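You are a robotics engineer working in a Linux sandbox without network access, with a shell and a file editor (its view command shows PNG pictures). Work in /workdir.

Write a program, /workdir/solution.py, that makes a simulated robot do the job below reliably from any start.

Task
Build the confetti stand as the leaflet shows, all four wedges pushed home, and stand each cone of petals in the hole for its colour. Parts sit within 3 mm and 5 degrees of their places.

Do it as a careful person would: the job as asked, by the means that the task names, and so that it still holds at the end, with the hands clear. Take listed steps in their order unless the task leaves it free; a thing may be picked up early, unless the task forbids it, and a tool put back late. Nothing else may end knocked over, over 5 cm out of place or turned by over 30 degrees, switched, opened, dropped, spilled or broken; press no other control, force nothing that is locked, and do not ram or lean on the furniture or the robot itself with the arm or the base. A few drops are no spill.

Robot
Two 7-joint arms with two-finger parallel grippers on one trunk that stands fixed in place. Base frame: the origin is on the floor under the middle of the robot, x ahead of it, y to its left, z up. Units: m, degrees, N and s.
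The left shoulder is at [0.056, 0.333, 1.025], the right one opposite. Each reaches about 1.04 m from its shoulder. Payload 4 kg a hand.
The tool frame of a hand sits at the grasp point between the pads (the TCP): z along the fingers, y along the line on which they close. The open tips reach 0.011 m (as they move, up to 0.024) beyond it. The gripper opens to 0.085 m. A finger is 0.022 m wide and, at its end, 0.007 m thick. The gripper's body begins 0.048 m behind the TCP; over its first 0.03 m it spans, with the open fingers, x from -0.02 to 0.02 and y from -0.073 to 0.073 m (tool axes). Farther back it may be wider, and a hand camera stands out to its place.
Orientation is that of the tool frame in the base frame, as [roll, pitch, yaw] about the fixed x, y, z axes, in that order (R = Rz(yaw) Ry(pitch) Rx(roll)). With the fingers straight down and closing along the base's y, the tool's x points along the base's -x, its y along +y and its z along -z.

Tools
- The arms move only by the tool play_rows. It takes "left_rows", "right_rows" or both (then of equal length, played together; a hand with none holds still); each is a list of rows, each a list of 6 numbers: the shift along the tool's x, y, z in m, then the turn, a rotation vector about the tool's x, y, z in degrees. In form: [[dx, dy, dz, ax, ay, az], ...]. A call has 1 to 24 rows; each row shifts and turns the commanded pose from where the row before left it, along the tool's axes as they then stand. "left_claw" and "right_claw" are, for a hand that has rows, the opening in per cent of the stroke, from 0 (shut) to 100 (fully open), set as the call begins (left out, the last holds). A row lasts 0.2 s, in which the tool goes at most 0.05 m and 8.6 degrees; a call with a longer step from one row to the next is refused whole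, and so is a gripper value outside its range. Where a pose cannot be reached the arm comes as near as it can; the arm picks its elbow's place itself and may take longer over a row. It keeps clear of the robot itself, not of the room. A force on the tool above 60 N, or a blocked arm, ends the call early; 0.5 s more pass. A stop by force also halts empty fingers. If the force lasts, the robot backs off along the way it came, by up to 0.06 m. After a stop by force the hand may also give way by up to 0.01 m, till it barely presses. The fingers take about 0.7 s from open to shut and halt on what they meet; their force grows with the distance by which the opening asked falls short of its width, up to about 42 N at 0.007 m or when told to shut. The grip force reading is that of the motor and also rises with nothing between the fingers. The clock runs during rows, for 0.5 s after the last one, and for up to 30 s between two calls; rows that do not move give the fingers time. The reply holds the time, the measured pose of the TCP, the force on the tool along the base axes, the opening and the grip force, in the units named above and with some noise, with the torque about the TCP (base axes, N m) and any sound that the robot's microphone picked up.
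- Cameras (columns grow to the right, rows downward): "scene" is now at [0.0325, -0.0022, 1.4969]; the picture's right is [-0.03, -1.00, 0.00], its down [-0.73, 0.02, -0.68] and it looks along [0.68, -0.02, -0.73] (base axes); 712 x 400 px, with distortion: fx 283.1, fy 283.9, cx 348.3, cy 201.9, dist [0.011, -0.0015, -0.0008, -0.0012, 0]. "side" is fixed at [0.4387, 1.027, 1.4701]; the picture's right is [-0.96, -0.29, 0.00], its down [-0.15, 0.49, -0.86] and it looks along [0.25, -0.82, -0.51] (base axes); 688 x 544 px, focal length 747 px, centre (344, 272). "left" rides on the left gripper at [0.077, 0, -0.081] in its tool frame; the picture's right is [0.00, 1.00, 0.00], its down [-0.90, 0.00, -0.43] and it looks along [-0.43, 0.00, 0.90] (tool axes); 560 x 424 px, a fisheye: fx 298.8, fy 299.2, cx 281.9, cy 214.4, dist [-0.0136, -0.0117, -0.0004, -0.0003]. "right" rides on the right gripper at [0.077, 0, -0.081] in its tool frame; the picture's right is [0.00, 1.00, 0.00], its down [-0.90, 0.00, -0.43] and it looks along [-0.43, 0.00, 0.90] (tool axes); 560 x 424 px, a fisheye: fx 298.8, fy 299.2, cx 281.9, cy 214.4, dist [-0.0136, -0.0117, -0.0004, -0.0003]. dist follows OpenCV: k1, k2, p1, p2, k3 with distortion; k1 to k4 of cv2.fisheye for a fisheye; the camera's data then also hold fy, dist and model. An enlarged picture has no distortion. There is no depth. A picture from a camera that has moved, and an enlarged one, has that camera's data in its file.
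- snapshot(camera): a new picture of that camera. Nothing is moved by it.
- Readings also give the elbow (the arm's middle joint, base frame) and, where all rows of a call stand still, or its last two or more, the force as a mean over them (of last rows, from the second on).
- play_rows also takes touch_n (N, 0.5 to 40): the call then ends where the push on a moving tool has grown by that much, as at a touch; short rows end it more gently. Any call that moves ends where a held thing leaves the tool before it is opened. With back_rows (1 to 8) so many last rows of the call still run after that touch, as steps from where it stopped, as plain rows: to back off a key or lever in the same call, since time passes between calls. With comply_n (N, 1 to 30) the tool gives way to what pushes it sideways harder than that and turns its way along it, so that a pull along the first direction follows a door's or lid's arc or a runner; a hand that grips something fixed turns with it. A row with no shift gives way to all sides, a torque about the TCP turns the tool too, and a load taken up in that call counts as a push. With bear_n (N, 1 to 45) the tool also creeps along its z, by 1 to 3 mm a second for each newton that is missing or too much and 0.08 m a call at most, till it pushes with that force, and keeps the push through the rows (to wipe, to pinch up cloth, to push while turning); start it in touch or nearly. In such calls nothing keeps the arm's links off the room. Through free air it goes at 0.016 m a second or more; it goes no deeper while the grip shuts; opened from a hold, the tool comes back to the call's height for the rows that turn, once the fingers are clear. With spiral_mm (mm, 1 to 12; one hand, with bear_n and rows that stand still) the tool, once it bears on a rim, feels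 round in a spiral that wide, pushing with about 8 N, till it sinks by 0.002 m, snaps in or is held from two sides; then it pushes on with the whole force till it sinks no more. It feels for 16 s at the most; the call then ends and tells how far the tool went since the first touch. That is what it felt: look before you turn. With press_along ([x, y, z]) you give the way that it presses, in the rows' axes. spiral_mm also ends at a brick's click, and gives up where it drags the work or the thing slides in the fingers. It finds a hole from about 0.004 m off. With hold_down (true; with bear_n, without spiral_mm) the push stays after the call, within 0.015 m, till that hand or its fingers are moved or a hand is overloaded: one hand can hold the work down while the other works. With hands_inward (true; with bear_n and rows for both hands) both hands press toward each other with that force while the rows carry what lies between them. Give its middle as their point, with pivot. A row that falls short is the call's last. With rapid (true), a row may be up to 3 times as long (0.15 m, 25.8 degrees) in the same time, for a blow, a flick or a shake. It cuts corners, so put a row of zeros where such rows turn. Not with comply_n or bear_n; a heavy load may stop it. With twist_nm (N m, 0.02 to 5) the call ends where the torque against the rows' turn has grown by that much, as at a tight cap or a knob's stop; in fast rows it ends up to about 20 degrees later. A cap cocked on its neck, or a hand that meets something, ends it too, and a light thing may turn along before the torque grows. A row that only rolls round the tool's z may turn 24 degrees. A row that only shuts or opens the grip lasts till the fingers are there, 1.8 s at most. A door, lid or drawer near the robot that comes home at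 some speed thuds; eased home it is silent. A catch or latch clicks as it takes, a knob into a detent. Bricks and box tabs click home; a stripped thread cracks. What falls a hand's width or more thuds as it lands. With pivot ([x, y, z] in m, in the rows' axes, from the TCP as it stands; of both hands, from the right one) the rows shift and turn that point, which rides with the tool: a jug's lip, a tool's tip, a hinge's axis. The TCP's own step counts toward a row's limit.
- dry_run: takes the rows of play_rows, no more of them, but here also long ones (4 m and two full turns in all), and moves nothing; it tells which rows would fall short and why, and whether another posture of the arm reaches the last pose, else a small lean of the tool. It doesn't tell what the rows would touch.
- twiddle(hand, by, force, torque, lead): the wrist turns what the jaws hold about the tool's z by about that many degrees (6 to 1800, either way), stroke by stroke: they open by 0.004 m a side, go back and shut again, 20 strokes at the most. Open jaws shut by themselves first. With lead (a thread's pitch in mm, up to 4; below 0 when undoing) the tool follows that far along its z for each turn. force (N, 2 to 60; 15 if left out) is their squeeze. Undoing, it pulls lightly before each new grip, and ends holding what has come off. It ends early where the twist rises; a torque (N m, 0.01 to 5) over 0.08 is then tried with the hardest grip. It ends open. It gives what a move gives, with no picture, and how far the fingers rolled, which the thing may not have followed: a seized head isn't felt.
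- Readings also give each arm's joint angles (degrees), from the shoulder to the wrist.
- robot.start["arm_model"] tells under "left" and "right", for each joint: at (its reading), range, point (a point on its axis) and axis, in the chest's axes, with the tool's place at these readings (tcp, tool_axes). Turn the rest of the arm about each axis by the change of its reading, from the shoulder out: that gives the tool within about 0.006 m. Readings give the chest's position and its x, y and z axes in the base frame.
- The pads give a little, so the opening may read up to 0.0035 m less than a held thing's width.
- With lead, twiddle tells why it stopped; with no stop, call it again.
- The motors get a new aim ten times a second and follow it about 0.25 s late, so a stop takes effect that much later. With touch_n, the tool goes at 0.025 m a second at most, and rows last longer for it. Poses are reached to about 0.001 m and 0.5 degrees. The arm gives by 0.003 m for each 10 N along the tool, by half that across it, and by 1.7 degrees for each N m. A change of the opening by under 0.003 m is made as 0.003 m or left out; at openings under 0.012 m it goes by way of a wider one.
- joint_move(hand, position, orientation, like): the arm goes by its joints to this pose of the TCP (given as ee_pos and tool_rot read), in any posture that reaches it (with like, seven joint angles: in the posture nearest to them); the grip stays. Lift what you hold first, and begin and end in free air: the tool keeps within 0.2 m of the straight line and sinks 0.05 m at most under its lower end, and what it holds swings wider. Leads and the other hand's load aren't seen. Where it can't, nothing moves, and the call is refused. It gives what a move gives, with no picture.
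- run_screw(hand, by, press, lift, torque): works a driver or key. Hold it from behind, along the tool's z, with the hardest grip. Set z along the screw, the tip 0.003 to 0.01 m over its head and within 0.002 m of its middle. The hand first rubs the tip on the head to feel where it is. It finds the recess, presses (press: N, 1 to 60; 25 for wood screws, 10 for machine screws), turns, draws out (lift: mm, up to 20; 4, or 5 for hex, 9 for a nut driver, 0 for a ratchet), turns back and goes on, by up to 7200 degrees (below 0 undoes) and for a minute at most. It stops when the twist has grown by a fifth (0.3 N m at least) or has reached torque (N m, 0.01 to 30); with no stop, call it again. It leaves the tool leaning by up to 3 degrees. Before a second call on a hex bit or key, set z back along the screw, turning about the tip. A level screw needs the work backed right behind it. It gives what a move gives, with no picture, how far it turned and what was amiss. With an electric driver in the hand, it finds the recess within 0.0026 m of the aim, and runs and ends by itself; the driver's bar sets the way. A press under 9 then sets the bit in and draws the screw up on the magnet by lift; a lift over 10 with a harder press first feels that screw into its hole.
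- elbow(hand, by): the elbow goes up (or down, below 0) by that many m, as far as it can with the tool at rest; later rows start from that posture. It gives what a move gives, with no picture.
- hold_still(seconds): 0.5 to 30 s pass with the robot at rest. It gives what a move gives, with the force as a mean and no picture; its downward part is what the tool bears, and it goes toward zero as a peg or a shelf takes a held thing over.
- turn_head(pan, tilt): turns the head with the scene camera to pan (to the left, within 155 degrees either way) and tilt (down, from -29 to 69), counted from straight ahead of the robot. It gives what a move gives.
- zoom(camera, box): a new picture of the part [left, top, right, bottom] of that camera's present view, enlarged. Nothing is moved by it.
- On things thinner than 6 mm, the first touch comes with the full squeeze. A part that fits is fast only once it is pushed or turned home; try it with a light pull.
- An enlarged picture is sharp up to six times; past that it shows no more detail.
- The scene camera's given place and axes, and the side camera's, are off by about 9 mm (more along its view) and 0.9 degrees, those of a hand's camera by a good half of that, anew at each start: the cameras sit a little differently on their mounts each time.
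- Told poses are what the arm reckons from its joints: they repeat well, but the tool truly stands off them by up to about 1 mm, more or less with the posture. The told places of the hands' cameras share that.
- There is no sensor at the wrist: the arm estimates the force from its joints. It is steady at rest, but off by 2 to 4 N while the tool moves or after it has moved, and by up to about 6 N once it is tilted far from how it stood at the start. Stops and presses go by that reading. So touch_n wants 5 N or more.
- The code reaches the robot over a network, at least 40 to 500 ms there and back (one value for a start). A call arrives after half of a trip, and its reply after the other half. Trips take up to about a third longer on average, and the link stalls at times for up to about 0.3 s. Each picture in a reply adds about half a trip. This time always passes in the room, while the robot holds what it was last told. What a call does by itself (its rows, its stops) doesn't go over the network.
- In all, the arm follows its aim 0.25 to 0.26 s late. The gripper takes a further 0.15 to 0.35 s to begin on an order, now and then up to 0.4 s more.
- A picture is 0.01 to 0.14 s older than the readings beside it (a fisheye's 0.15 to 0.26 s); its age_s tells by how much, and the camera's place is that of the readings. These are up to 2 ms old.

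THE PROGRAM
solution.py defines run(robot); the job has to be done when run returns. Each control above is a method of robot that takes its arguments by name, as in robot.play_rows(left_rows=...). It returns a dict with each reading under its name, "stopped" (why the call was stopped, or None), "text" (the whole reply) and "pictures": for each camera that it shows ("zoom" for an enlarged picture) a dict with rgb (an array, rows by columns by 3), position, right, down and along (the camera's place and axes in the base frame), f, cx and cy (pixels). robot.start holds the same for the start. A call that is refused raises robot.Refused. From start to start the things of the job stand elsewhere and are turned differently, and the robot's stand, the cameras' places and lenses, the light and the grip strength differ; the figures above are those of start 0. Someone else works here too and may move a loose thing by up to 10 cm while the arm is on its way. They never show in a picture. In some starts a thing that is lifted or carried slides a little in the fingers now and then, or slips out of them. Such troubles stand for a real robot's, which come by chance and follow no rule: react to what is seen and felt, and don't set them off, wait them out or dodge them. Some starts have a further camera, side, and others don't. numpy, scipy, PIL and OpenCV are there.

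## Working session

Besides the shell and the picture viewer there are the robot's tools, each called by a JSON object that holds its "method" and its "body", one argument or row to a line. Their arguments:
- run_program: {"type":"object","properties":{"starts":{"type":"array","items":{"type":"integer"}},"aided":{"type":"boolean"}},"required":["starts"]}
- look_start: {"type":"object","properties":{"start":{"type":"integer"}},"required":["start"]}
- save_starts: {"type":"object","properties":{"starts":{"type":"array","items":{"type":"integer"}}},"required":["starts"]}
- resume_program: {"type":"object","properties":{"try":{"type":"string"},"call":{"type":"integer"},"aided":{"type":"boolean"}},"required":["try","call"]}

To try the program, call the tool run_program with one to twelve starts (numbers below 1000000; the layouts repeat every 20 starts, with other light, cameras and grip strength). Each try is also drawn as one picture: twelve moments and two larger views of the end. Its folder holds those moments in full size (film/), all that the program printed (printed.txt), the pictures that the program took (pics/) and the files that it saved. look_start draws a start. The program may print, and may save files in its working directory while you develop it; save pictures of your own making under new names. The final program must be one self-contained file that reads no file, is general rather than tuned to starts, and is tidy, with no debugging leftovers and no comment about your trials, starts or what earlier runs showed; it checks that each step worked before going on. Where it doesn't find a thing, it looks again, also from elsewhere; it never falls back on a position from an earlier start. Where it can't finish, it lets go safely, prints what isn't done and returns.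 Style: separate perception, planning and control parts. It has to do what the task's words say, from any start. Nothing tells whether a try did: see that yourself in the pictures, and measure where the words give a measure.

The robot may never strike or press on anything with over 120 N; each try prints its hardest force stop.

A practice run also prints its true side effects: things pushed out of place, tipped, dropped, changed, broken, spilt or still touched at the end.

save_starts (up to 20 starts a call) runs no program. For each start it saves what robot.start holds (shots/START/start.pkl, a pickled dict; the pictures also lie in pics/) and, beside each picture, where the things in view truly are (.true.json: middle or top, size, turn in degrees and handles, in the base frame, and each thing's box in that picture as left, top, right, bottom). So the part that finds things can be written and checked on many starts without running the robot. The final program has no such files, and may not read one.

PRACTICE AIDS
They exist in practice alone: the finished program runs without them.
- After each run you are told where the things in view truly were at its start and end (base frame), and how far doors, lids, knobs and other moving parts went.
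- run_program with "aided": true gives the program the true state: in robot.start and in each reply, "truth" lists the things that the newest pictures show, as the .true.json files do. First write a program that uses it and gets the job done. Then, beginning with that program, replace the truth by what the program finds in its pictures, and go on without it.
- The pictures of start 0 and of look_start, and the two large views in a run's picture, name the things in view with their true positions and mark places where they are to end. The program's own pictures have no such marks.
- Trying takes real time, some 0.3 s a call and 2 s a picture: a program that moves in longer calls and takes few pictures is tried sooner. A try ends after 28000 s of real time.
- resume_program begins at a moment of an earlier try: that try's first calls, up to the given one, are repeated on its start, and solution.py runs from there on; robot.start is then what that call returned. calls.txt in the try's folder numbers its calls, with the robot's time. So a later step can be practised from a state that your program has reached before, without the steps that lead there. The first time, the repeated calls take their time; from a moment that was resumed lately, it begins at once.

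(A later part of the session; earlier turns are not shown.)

```bash
cd /workdir/dev; cat p0_head.py p2_perception.py; cat t32.py t31.py t33.py x_reseat.py dev_tail.py
```

```text
"""Builds the confetti stand from its leaflet and fills it with the cones of petals.

The file has five parts: geometry, models of the things, perception, planning and control,
followed by the steps of the job. Lengths are in metres unless a name or a comment says mm.
"""
import itertools

import cv2
import numpy as np
from scipy.spatial import ConvexHull
from scipy.spatial.distance import cdist
from scipy.spatial.transform import Rotation

MM = 0.001


# ======================================================================================
# Geometry
# ======================================================================================

def pose(rotation=None, position=(0, 0, 0)):
    T = np.eye(4)
    if rotation is not None:
        T[:3, :3] = rotation
    T[:3, 3] = position
    return T


def shift(x=0.0, y=0.0, z=0.0):
    return pose(None, (x, y, z))


def rot(vector):
    return cv2.Rodrigues(np.asarray(vector, float))[0]


def rotvec(rotation):
    return Rotation.from_matrix(rotation).as_rotvec()


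def rot_x(degrees):
    return rot([np.radians(degrees), 0, 0])


def rot_y(degrees):
    return rot([0, np.radians(degrees), 0])


def rot_z(degrees):
    return rot([0, 0, np.radians(degrees)])


def inverse(T):
    return np.linalg.inv(T)


def apply(T, points):
    return np.asarray(points, float) @ T[:3, :3].T + T[:3, 3]


def nudge(six):
    """The pose made of a shift and a rotation vector."""
    return pose(rot(six[3:]), six[:3])


def flat(x, y, z, yaw):
    return pose(rot_z(yaw), (x, y, z))


def yaw_of(T):
    return np.degrees(np.arctan2(T[1, 0], T[0, 0]))


def wrap(degrees):
    return (degrees + 180) % 360 - 180


def unit(v):
    return v / np.maximum(np.linalg.norm(v, axis=-1, keepdims=True), 1e-12)


def apart(A, B):
    """Distance and angle (degrees) between two poses."""
    return np.linalg.norm(A[:3, 3] - B[:3, 3]), np.degrees(np.linalg.norm(rotvec(A[:3, :3].T @ B[:3, :3])))


def blend(A, B, share):
    turn = rotvec(A[:3, :3].T @ B[:3, :3])
    return pose(A[:3, :3] @ rot(turn * share), A[:3, 3] + (B[:3, 3] - A[:3, 3]) * share)


def tipping(up):
    """The least turn that brings that axis of a body upright."""
    axis = np.cross(up, (0, 0, 1))
    return rot(unit(axis if np.linalg.norm(axis) > 1e-6 else np.array([0, 1.0, 0])) * np.arccos(np.clip(up[2], -1, 1)))


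def pointing(yaw, lean, roll=0.0):
    """Tool orientation: fingers down, leaning toward the heading yaw, camera on the upper side."""
    return rot_z(yaw) @ rot_y(-lean) @ np.diag([1.0, -1.0, -1.0]) @ rot_z(roll)



# ======================================================================================
# Perception: pictures, and fitting models to their edges
# ======================================================================================

def camera_pose(picture):
    axes = np.array([picture[key] for key in ("right", "down", "along")]).T
    return pose(Rotation.from_matrix(axes).as_matrix(), picture["position"])


def sight_lengths(eye, rays, spheres):
    """How far each ray from the eye goes before one of the spheres blocks it."""
    middles = spheres[:, :3] - eye
    slack = np.sum(middles ** 2, 1) - (spheres[:, 3] + MM) ** 2
    along = rays @ middles[slack > 0].T
    return np.where(along > np.sqrt(slack[slack > 0]), along, np.inf).min(1, initial=np.inf)


def painted(colours, paint):
    """Whether each colour has the hue of that paint."""
    hue, slack = HUES[paint]
    logs = np.log(colours + 8)
    return np.linalg.norm(logs[..., ::2] - logs[..., 1:2] - hue, axis=-1) < slack


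class View:
    """An enlarged picture, the place of its camera, and how far it sees past the robot."""
    CELL, BORDER, DIRECTIONS = 6, 5, 8

    def __init__(self, camera, picture, offset, mount, robot_spheres):
        self.camera, self.rgb = camera, picture["rgb"]
        self.told = camera_pose(picture)
        self.T = offset @ self.told @ mount
        self.f, self.centre = picture["f"], np.array([picture["cx"], picture["cy"]]) - 0.5
        self.size = np.array(self.rgb.shape[1::-1])
        cells = np.stack(np.meshgrid(*(np.arange(self.CELL / 2, n + self.CELL, self.CELL) for n in self.size)), -1)
        lengths = sight_lengths(self.T[:3, 3], self.rays(cells.reshape(-1, 2)), robot_spheres)
        self.sight = cv2.erode(lengths.reshape(cells.shape[:2]).astype(np.float32), np.ones((3, 3)))
        self.explained = np.zeros(self.rgb.shape[:2], np.uint8)
        self.cache = {}

    def rays(self, pixels):
        return unit(np.c_[(pixels - self.centre) / self.f, np.ones(len(pixels))]) @ self.T[:3, :3].T

    def project(self, points):
        local = apply(inverse(self.T), points)
        return local[..., :2] / np.maximum(local[..., 2:], MM) * self.f + self.centre

    def range(self, points):
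        return np.linalg.norm(points - self.T[:3, 3], axis=-1)

    def shows(self, points):
        """Whether each point is in the picture and not behind the robot."""
        pixels = self.project(points)
        inside = np.all((pixels > self.BORDER) & (pixels < self.size - 1 - self.BORDER), 1)
        cells = (np.clip(pixels, 0, self.size - 1) // self.CELL).astype(int)
        return inside & (self.range(points) < self.sight[cells[:, 1], cells[:, 0]])

    def sample(self, pixels, blur=1):
        """The colours at an array of rows of pixels."""
        if blur not in self.cache:
            self.cache[blur] = cv2.GaussianBlur(self.rgb.astype(np.float32), (0, 0), 0.7 * blur)
        return cv2.remap(self.cache[blur], pixels.astype(np.float32), None, cv2.INTER_LINEAR,
                         borderMode=cv2.BORDER_REPLICATE)

    def explain(self, things, paint=None):
        """Keeps the edges of these things out of later searches, and with a paint all that don't border on it."""
        if paint is not None:
            patches = painted(cv2.GaussianBlur(self.rgb.astype(np.float32), (0, 0), 0.8), paint).astype(np.uint8)
            self.explained |= 1 - cv2.dilate(cv2.erode(patches, np.ones((2, 2))), np.ones((9, 9)))
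        for thing in things:
            radius = max(2, round(1.3 * MM * self.f / self.range(thing.middle)))
            for pixel in visible_edges(self, thing, things, 4000)[1].round().astype(int).tolist():
                cv2.circle(self.explained, pixel, radius, 1, -1)
        self.cache = {}

    def nearness(self, tolerance):
        """By direction, row and column: the nearness to an edge that runs that way, less what chance gives."""
        if ("nearness", tolerance) not in self.cache:
            image = cv2.GaussianBlur(np.log(self.rgb.astype(np.float32) + 25), (0, 0), 1.0) * 1000
            dx, dy = cv2.Sobel(image, -1, 1, 0), cv2.Sobel(image, -1, 0, 1)
            strongest = np.argmax(dx ** 2 + dy ** 2, 2)[..., None]
            dx, dy = (np.take_along_axis(d, strongest, 2)[..., 0] for d in (dx, dy))
            floor = max(160.0, 2.5 * np.median(np.hypot(dx, dy)))
            edges = cv2.Canny(dx.astype(np.int16), dy.astype(np.int16), floor, 1.8 * floor, L2gradient=True) > 0
            edges &= self.explained == 0
            turns = np.arctan2(dx, -dy) / np.pi * self.DIRECTIONS
            maps = []
            for k in range(self.DIRECTIONS):
                alike = np.abs((turns - k + self.DIRECTIONS / 2) % self.DIRECTIONS - self.DIRECTIONS / 2) < 0.9
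                distance = cv2.distanceTransform((~(edges & alike)).astype(np.uint8), cv2.DIST_L2, 3)
                near = np.exp(-0.5 * np.minimum(distance / tolerance, 10) ** 2)
                maps.append(near - 0.8 * cv2.blur(near, (12 * tolerance,) * 2))
            self.cache["nearness", tolerance] = np.pad(maps, ((0, 0), (1, 1), (1, 1)))
        return self.cache["nearness", tolerance]

    def agreement(self, pixels, runs, tolerance):
        """For each row of pixels, the sum of their nearness to edges that run in the given directions."""
        ways = np.round(np.arctan2(runs[:, 1], runs[:, 0]) / np.pi * self.DIRECTIONS).astype(int) % self.DIRECTIONS
        pixels = np.clip(pixels + 1.5, 0, self.size + 1).astype(int)
        return self.nearness(tolerance)[ways, pixels[..., 1], pixels[..., 0]].sum(1)


def visible_edges(view, thing, scenery, limit):
    """Points on the thing's edges that the view should show (thing's frame), their pixels and their directions."""
    shape = thing.shape
    to_eye = unit(apply(inverse(thing.T), view.T[:3, 3]) - shape.points)
    a, b = np.sum(to_eye * shape.face_a, 1), np.sum(to_eye * shape.face_b, 1)
    sharp = np.sum(shape.face_a * shape.face_b, 1) < 0.9
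    chosen = np.flatnonzero(np.where(sharp, np.maximum(a, b) > 0.05, a * b < 0))
    chosen = chosen[view.shows(apply(thing.T, shape.points[chosen]))][:limit]
    lifted = apply(thing.T, shape.points[chosen] + unit(shape.face_a[chosen] + shape.face_b[chosen]) * 0.3 * MM)
    for other in scenery:
        if len(chosen):
            clear = ~other.shape.hides(other.T, lifted, view.T[:3, 3])
            chosen, lifted = chosen[clear], lifted[clear]
    points = shape.points[chosen]
    pixels = view.project(apply(thing.T, points))
    return points, pixels, unit(view.project(apply(thing.T, points + shape.tangents[chosen] * 0.1 * MM)) - pixels)


def likeness(views, thing, scenery):
    """The share of the thing's faces, just inside their edges, that the views show in its paint."""
    shape, found = thing.shape, [False]
    normals = np.vstack([shape.face_a[:500], shape.face_b[:500]])
    points = np.vstack([shape.points[:500] - 2.2 * MM * inward[:500] for inward in (shape.face_b, shape.face_a)])
    points, normals = apply(thing.T, points), normals @ thing.T[:3, :3].T
    for view in views:
        eye = view.T[:3, 3]
        seen = view.shows(points) & (np.sum(unit(eye - points) * normals, 1) > 0.35)
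        for other in [thing, *scenery]:
            seen &= ~other.shape.hides(other.T, points + 2.5 * MM * normals, eye)
        found += list(painted(view.sample(view.project(points)[None])[0], thing.paint)[seen])
    return np.mean(found)


class Match:
    """The edges that a view shows within some reach of a thing's model, each as a plane through the camera."""

    def __init__(self, view, thing, scenery, reach):
        self.view, self.thing = view, thing
        self.points, pixels, runs = visible_edges(view, thing, scenery, 400)
        self.count = len(self.points)
        if not self.count:
            return
        self.pixel = np.median(view.range(apply(thing.T, self.points))) / view.f
        self.noise = np.hypot(0.3 * self.pixel, 0.12 * MM)
        width = max(reach / self.pixel, 2.5)
        stride = int(2 ** max(0, np.ceil(np.log2(width / 12))))
        steps = np.arange(-round(width / stride) - 2, round(width / stride) + 3) * stride
        across = np.c_[-runs[:, 1], runs[:, 0]]
        lines = pixels[:, None] + steps[:, None] * across[:, None]
        profiles = np.mean([view.sample(lines + k * stride * runs[:, None], stride) for k in range(-2, 3)], 0)
        slopes = np.linalg.norm(profiles[:, 2:] - profiles[:, :-2], axis=2) \
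            / (np.linalg.norm(profiles.mean(1), axis=1, keepdims=True) + 40)
        inner = slopes[:, 1:-1]
        peaks = np.where((inner >= slopes[:, :-2]) & (inner >= slopes[:, 2:]), inner, 0)
        best = np.argmax(np.sqrt(peaks) * np.exp(-0.5 * (steps[2:-2] / (0.7 * width)) ** 2), 1)
        before, at, after = (slopes[np.arange(self.count), best + k] for k in range(3))
        fine = np.clip(0.5 * (before - after) / np.minimum(before - 2 * at + after, -1e-9), -1, 1)
        found = pixels + (steps[2:-2][best] + fine * stride)[:, None] * across
        self.planes = unit(np.c_[across, -np.sum(across * (found - view.centre), 1) / view.f])
        self.strength = np.clip((peaks[np.arange(self.count), best] - 0.015) / 0.045, 0, 1)

    def misses(self):
        return np.sum(apply(inverse(self.view.T) @ self.thing.T, self.points) * self.planes, 1)

    def hits(self):
        return np.sum(np.minimum(2 * self.strength, 1) * (np.abs(self.misses()) < 2.5 * self.noise))


class Freedom:
    """A way in which things or views may move together in a fit.

    The spread is what is expected along and about the axes of the frame (mm and degrees; 0 locks an axis).
    The frame is anything with a pose T; left out, each item moves in its own.
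    """

    def __init__(self, items, spread, frame=None):
        self.items, self.frame, self.moved = list(items), frame, np.eye(4)
        self.expect(spread)

    def expect(self, spread):
        self.spread = np.r_[np.array(spread[:3]) * MM, np.radians(spread[3:])]

    def used(self):
        """How far it has moved, counted in spreads."""
        return np.r_[self.moved[:3, 3], rotvec(self.moved[:3, :3])] / np.where(self.spread > 0, self.spread, np.inf)

    def slopes(self, match):
        """How the misses of a match change with each of the six axes."""
        slopes = np.zeros((match.count, 6))
        for item, sign in ((match.thing, 1), (match.view, -1)):
            if item in self.items:
                to_frame = inverse((self.frame or item).T)
                normals = match.planes @ (to_frame @ match.view.T)[:3, :3].T
                slopes += sign * np.c_[normals, np.cross(apply(to_frame @ match.thing.T, match.points), normals)]
        return slopes * self.spread

    def move(self, change):
        self.moved = self.moved @ change
        for item, frame in [(item, (self.frame or item).T) for item in self.items]:
            item.T = frame @ change @ inverse(frame) @ item.T


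def adjust(views, things, freedoms, scenery, reaches=(4, 2.5, 1.5, 0.8), given=()):
    """Moves the freedoms till the things' edges lie on those in the views, looking ever less far (mm) for them.

    Given matches are used in all rounds.
    Returns for each thing the share of its edge points that lie on an edge, and how many are in sight.
    """
    scenery = list(dict.fromkeys([*things, *scenery]))
    matches = []
    for reach in reaches:
        matches = given or [Match(view, thing, scenery, reach * MM) for view in views for thing in things]
        matches = [match for match in matches if match.count]
        for _ in range(3 if freedoms else 0):
            curvature = np.eye(6 * len(freedoms))
            pull = -np.concatenate([freedom.used() for freedom in freedoms])
            for match in matches:
                misses = match.misses()
                slopes = np.hstack([freedom.slopes(match) for freedom in freedoms])
                trust = 1 / (1 + (misses / max(0.5 * reach * MM, 2.5 * match.noise)) ** 2) ** 2
                weights = match.strength * trust * min(0.3, 40 / match.count) / max(match.noise, 0.2 * reach * MM) ** 2
                curvature += slopes.T @ (slopes * weights[:, None])
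                pull -= slopes.T @ (weights * misses)
            for freedom, step in zip(freedoms, np.linalg.solve(curvature, pull).reshape(-1, 6)):
                freedom.move(nudge(step * freedom.spread))
    counts = {thing: sum(match.count for match in matches if match.thing is thing) for thing in things}
    return {thing: (sum(match.hits() for match in matches if match.thing is thing) / max(count, 1), count)
            for thing, count in counts.items()}


def search(views, things, frame, span, turn, tolerance, scenery=()):
    """Tries the things all over the xy plane of a frame and turned about its z, as far as span (m) and turn (degrees).

    Returns the best moves with their scores, the best first.
    """
    line = np.linspace(-span, span, 2 * round(span / tolerance) + 1)
    offsets = np.array([(x, y, 0) for x in line for y in line]) @ frame[:3, :3].T
    radius = max(np.linalg.norm(thing.corners - frame[:3, 3], axis=1).max() for thing in things)
    found = []
    for angle in np.linspace(-turn, turn, 2 * round(np.radians(turn) * radius / (1.6 * tolerance)) + 1):
        move = frame @ pose(rot_z(angle)) @ inverse(frame)
        turned = [Thing(thing.name, thing.shape, move @ thing.T) for thing in things]
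        total, count = np.zeros(len(offsets)), 0
        for view in views:
            blur = max(1, round(0.7 * tolerance * view.f / view.range(frame[:3, 3])))
            for thing in turned:
                points, _, runs = visible_edges(view, thing, [*turned, *scenery], max(30, 240 // len(things)))
                total += view.agreement(view.project(apply(thing.T, points) + offsets[:, None]), runs, blur)
                count += len(points)
        best = np.argmax(total)
        found.append((total[best] / (count + 20), pose(None, offsets[best]) @ move))
    return sorted(found, key=lambda entry: -entry[0])


def matches_alone(view, things, scenery, span):
    """The matches of things that stand together, found as if only this view counted and might be off by span."""
    told, seen = view.T, [apply(thing.T, visible_edges(view, thing, scenery, 100)[0]) for thing in things]
    if span and sum(map(len, seen)) > 20:
        frame = Thing("frame", None, pose(view.T[:3, :3], np.vstack(seen).mean(0)))
        view.T = inverse(search([view], things, frame.T, span, 0, 0.001, scenery)[0][1]) @ view.T
        adjust([view], things, [Freedom([view], (2, 2, 2, 0.5, 0.5, 0.5), frame)], scenery, (2, 1.2))
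    matches = [Match(view, thing, scenery, (1.0 if span else 2.0) * MM) for thing in things]
    view.T = told
    return matches
from off import *
def tilt_of(T): return np.degrees(np.arccos(np.clip(T[2,2],-1,1)))
def vec(T,seat): return np.degrees(rotvec((inverse(seat)@T)[:3,:3]))[:2]
def fit_lean(views,cone,seat,scenery,spread=(0.5,0.5,1,4,4,0)):
    mouth=seat@shift(z=-CONE_PROUD['shelf']*MM); tried=[]
    for lean in [np.eye(3)]+[rot_z(a)@rot_x(5)@rot_z(-a) for a in range(0,360,60)]:
        frame=Thing('mouth',None,mouth@pose(lean)); cone.T=frame.T@inverse(mouth)@seat
        fr=Freedom([frame,cone],spread,frame); fr.moved=pose(lean)
        share,count=adjust(views,[cone],[fr],scenery,(2.5,1.5,0.8,0.6))[cone]
        tried.append((share*count/(count+20),cone.T,count,fr.moved))
    tried.sort(key=lambda e:-e[0]); cone.T=tried[0][1]
    return tried
if __name__=='__main__':
  for run in sys.argv[1:]:
    for f in sorted(glob.glob(f'/workdir/runs/{run}/m0*.pkl'))[-62:]:
        bench,views,things,a,k=load(f)
        if not k.get('free') or k['free'][0].name!='cone': continue
        for v in views: v.cache={}
        cone=k['free'][0]; seat=cone.T.copy(); shelf=min(bench.named('shelf'),key=lambda s:abs(s.T[2,3]+.023-seat[2,3])); rel=inverse(shelf.T)@seat
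        s=bench.measure(views,things,*a,**k)[cone]; seat=shelf.T@rel; old=vec(cone.T,seat); t=time.time()
        out=f'{run[-2:]} {f[-8:-4]} {cone.paint:5} old {np.round(old,1)} {s[0]:.2f}'
        for name,vs in (('both',views),('scene',views[:1]),('hand',views[1:])):
            tr=fit_lean(vs,cone,seat,bench.others([cone]))
            out+=f' | {name} {np.round(vec(cone.T,seat),1)} {tr[0][0]:.2f}/{tr[0][2]}'+(f' {np.round(tr[0][3][:3,3]*1000,1)}' if name=='both' else '')
        print(out,flush=True)
from off import *
for d in sys.argv[1:]:
  for run in sorted(glob.glob(f'/workdir/runs/{d}_start*')):
    fs=sorted(glob.glob(run+'/tr*.pkl'))
    if not fs: continue
    tr,mine=pickle.load(open(fs[-1],'rb')); tr=tr['things'] if isinstance(tr,dict) else tr
    out=[]
    for t in tr:
        if t['name']=='confetti cone' and t['centre'][2]>0.81:
            T=min((T for n,T in mine if n=='cone'),key=lambda T:np.linalg.norm(apply(T,(0,0,-.055))-t['centre']))
            out.append(f"{t['tilt']}/{np.degrees(np.arccos(T[2,2])):.1f}")
    print(run[-11:],out)
from off import *
for run in sys.argv[1:]:
    job=load(sorted(glob.glob(f'/workdir/runs/{run}/end*.pkl'))[-1]); pl=job.planner; arm=job.machine.left
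    cones={k[1:]:v for k,v in job.done.items() if k[0]=='cone'}
    print(run)
    for tier,y,present in [('upper',96,[]),('upper',96,[48]),('upper',48,[0]),('upper',48,[0,96]),('upper',0,[-48,48]),('upper',-96,[-48]),('lower',96,[48]),('lower',0,[-48,48]),('lower',-96,[-48])]:
        seat=job.done['shelf',tier].T@shift(0,y*MM,.023)
        ignore=[c for (t,yy),c in cones.items() if not ((t==tier and yy in present) or (tier=='lower' and t=='upper'))]
        out=f'{tier} {y:3} {str(present):10}'
        for lean in (30,40,50,60):
            out+=f' L{lean}:'
            for h in (-20,-30,-40,-50,-55,-60,-65,-70):
                way=[cone_grip(h,lean).at(seat,o) for o in (2.2,1.4,.7,.3,0)]
                e=pl.ease(arm,way,0.047,ignore)*1000
                out+='  .' if e<-3 else f'{e:3.0f}'
        print(out)

_settle = Job.settle
_forced = set()
def _settle_forced(self, part, seat, cameras):
    part = _settle(self, part, seat, cameras)
    if part.name == 'cone':
        print('  LEAN', round(float(np.degrees(np.arccos(part.T[2, 2]))), 1))
        if id(part) not in _forced:
            _forced.add(id(part))
            class Fake: T = pose(rot_x(10))
            return Fake
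    return part
Job.settle = _settle_forced
Job.ATTEMPTS = 4
_traced(Planner, 'cone_slants')
_close = Hands.close_on
def _close_logged(self, arm, part, grip):
    goal = grip.at(part.T)
    try: return _close(self, arm, part, grip)
    except Mishap:
        print('  CLOSE MISS', _six(inverse(goal) @ arm.T), 'room', [(t.name, round(1000 * float((distances(arm.spheres()[:, :3], t) - arm.spheres()[:, 3]).min()), 1)) for t in self.bench.things if t.name in ('sign', 'side', 'shelf', 'wedge')])
        self.machine.robot.snapshot(camera='scene'); self.bench.views(['scene'], around(goal[:3, 3], 0.12))
        raise
Hands.close_on = _close_logged


# ================= development harness (not part of the final program) =================
import pickle, time, traceback, io, os
np.set_printoptions(suppress=True, precision=2, linewidth=200)
_T0 = time.time()
_log = open('log.txt', 'w'); _say = print
def print(*a, **k):
    import sys
    if sys.exc_info()[0] not in (None, Mishap) and not str(a[0]).startswith(' '): _say('UNEXPECTED', traceback.format_exc()[-1500:], file=_log); _say('UNEXPECTED')
    k.pop('file', None); k['flush'] = True; _say(*a, file=_log, **k)
    if not str(a[0]).startswith((' ', '==')) or str(a[0]).startswith('== end'): _say(*[str(x)[-600:] for x in a])
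def _six(T): return np.r_[T[:3, 3] * 1000, np.degrees(rotvec(T[:3, :3]))].round(1)
class _Proxy:
    def __init__(s, robot, n=0):
        s.last = robot.start
        s._r, s.n, s.start, s.Refused, s.truth, s.t = robot, n, robot.start, robot.Refused, None, 0
    def __getattr__(s, name):
        f = getattr(s._r, name)
        def call(**k):
            s.n += 1
            try: r = f(**k)
            except s.Refused as e:
                s.n -= 1; print('  REFUSED', name, str(e)[:300]); raise
            if name == 'play_rows':
                with open('moves.pkl', 'ab') as o: pickle.dump((k, {a: b for a, b in s.last.items() if a.startswith(('left', 'right'))}, {a: b for a, b in r.items() if a.startswith(('left', 'right', 'stopped'))}), o)
            if 'left_ee_pos' in r: s.last = r
            if r.get('truth'): s.truth = r['truth']
            s.t = r.get('time', s.t)
            if name in ('play_rows', 'joint_move', 'hold_still') and VERBOSE:
                h = k.get('hand') or ('left' if 'left_rows' in k else 'right')
                extra = [l for l in r['text'].split('\n') if l and not l.startswith(('left_', 'right_', 'chest', 'head', 'time', 'left joints', 'right joints'))]
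                opts = {a: (round(b, 1) if isinstance(b, float) else b) for a, b in k.items() if not a.endswith('rows') and name == 'play_rows'}
                print(f"  #{s.n} t={r['time']:.0f} {name[:5]} {h[0]} n={len(k.get(h + '_rows', []))} {opts or ''} p={(np.array(r[h + '_ee_pos']) * 1000).round(1)} F={np.array(r[h + '_ft_force'])} M={np.array(r[h + '_wrist_torque'])} gap={r[h + '_finger_gap'] * 1000:.1f}/{r[h + '_gripper_force']} q={np.round(r[h + '_joint angles']).astype(int)}", (r['stopped'] or '')[:90], ' | '.join(e for e in extra if not e.startswith('stopped in'))[:200])
            return r
        return call
def _draw(v, things, scenery):
    im = v.rgb[:, :, ::-1].copy()
    im = np.clip(255 * (im / max(60., np.percentile(im, 98))) ** 0.7, 0, 255).astype(np.uint8)
    for t in things:
        for u in visible_edges(v, t, [*things, *scenery], 500)[1]:
            cv2.circle(im, tuple(np.round(u * 16).astype(int).tolist()), 7, (0, 255, 0), -1, cv2.LINE_AA, 4)
    return cv2.resize(im, (im.shape[1] * 400 // im.shape[0], 400), interpolation=cv2.INTER_AREA)
_measure = Bench.measure
def _measure_logged(self, views, things, *a, **k):
    n = self.machine.robot.n
    if DUMP: _dump((self, views, things, a, k), f'm{n:04d}.pkl')
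    before = [t.T for t in things]
    s = _measure(self, views, things, *a, **k)
    print(f'  MEASURE #{n}', [v.camera[0] for v in views], *[f'{t.name}:{s[t][0]:.2f}/{s[t][1]}{_six(inverse(b) @ t.T) if apart(b, t.T)[0] > 4e-4 or apart(b, t.T)[1] > .3 else ""}' for t, b in zip(things, before) if s[t][1] and (t.name != 'cone' or len(things) < 4 or s[t][0] < .5 or apart(b, t.T)[0] > 1e-3)],
          *[f'off{x.name[0]}{((x.T - x.told)[:3, 3] * 1000).round(1)}' for x in self.machine.arms])
    if views: cv2.imwrite(f'm{n:04d}.jpg', np.hstack([_draw(v, things, self.things) for v in views]), [cv2.IMWRITE_JPEG_QUALITY, 88])
    return s
Bench.measure = _measure_logged
_zoom = Machine.zoom
def _zoom_logged(self, *a, **k):
    v = _zoom(self, *a, **k)
    if DUMP and v is not None and self.robot.n < 60: pickle.dump(v.__dict__, open(f'v{self.robot.n:04d}.pkl', 'wb'))
    return v
Machine.zoom = _zoom_logged
_calibrate = calibrate
def calibrate(*a):
    m, s = _calibrate(*a); print('  calibrated', round(s, 2), {k: _six(v) for k, v in m.items()}, [_six(g[0].T) for g in a[1]]); return m, s
_misplacement = misplacement
def misplacement(thing, seat):
    m = _misplacement(thing, seat); print('  misplacement', thing.name, m * 1000, _six(inverse(seat) @ thing.T)); return m
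def _shapes(): return {k: v for k, v in globals().items() if isinstance(v, Shape)}
def _grips(): return {f'grip:{n}:{i}': g for n, h in HANDLING.items() for i, g in enumerate([u[1] for u in h.uses] + h.spares)}
class _P(pickle.Pickler):
    def persistent_id(s, o):
        if isinstance(o, _Proxy): return 'robot'
        if isinstance(o, Shape): return next((k for k, v in _shapes().items() if v is o), None)
        if isinstance(o, Grip): return next((k for k, v in _grips().items() if v is o), None)
        if isinstance(o, type) and o.__name__ == 'Refused': return 'refused'
        if isinstance(o, type) and globals().get(o.__name__) is o and o.__name__ in _OWN: return 'class:' + o.__name__
_OWN = [k for k, v in list(globals().items()) if isinstance(v, type) and v.__module__ == Thing.__module__]
def _dump(o, f):
    with open(f, 'wb') as h: _P(h).dump(o)
def _load(f, robot=None):
    class U(pickle.Unpickler):
        def persistent_load(s, k):
            if k == 'refused': return getattr(robot, 'Refused', KeyError)
            return robot if k == 'robot' else _grips()[k] if k.startswith('grip:') else globals()[k.replace('class:', '')]
    return U(open(f, 'rb')).load()
def _state(job):
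    return ' '.join(f'{t.name}{"?" * t.lost}{_six(t.T).tolist()}' for t in job.bench.things)
def _truth(job):
    r = job.machine.robot
    if r.truth: pickle.dump((r.truth, [(t.name, t.T) for t in job.bench.things]), open(f'tr{r.n:04d}.pkl', 'wb'))
_step = Job.step
def _step_logged(self, title):
    r = self.machine.robot
    print(f'== {title} at call {r.n} t={r.t:.0f} real={time.time() - _T0:.0f}', flush=True)
    _dump(self, f'ck{r.n:04d}.pkl'); _truth(self)
    if STOP and title.startswith(STOP): raise KeyboardInterrupt
    r.title = title
    return _step(self, title)
Job.step = _step_logged
def _traced(cls, name, say=lambda r: r):
    f = getattr(cls, name)
    def g(self, *a, **k):
        t = time.time(); r = f(self, *a, **k)
        print(f'  {name.upper()}', *[getattr(x[0] if isinstance(x, list) and x else x, 'name', '') for x in a], say(r), f'({time.time() - t:.0f}s)'); return r
    setattr(cls, name, g)
for _n in ('refind', 'seek', 'seek_wedge'): _traced(Bench, _n)
for _n in ('pick', 'pick_to_pass'): _traced(Planner, _n, lambda r: r and (r[0].name, _six(r[1].T), _six(r[3])))
_recover = Job.recover
def _recover_logged(self):
    r = self.machine.robot
    _dump(self, f'rc{r.n:04d}.pkl')
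    before = {t: t.T for t in self.bench.things}
    _recover(self)
    print('  RECOVERED', *[f'{t.name}{"?" * t.lost}{_six(t.T)} moved {apart(b, t.T)[0] * 1000:.0f}' for t, b in before.items() if t.lost or apart(b, t.T)[0] > 0.002]); _truth(self)
Job.recover = _recover_logged
_fallen = locate_fallen
def locate_fallen(views, thing, starts, *a):
    global _NF
    _NF += 1
    if DUMP: _dump((views, thing, starts, a), f'f{_NF:04d}.pkl')
    t = time.time(); s = _fallen(views, thing, starts, *a)
    print('  FALLEN', _NF, thing.name, round(s, 2), _six(thing.T), [v.camera for v in views], f'({time.time() - t:.0f}s)')
    if views: cv2.imwrite(f'f{_NF:04d}.jpg', np.hstack([_draw(v, [thing], []) for v in views]), [cv2.IMWRITE_JPEG_QUALITY, 88])
    return s
_NF = 0
def run(robot):
    if RESUME:
        p = _Proxy(robot, int(RESUME[-8:-4])); job = _load('/workdir/runs/' + RESUME, p)
        for a in job.machine.arms: a.read(robot.start)
        job.upset = getattr(job, 'upset', False)
    else:
        p = _Proxy(robot); job = Job(p)
    p.job = job
    try: (EXPERIMENT or Job.run)(job)
    except KeyboardInterrupt: pass
    except Exception as e: print(' ' + traceback.format_exc()); print('FAILED', repr(e))
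    print('  STATE', _state(job)); _dump(job, f'end{p.n:04d}.pkl'); _truth(job)
    print(f'== end t={p.t:.0f} calls={p.n} real={time.time() - _T0:.0f} left: {len(job.missing())}')
```

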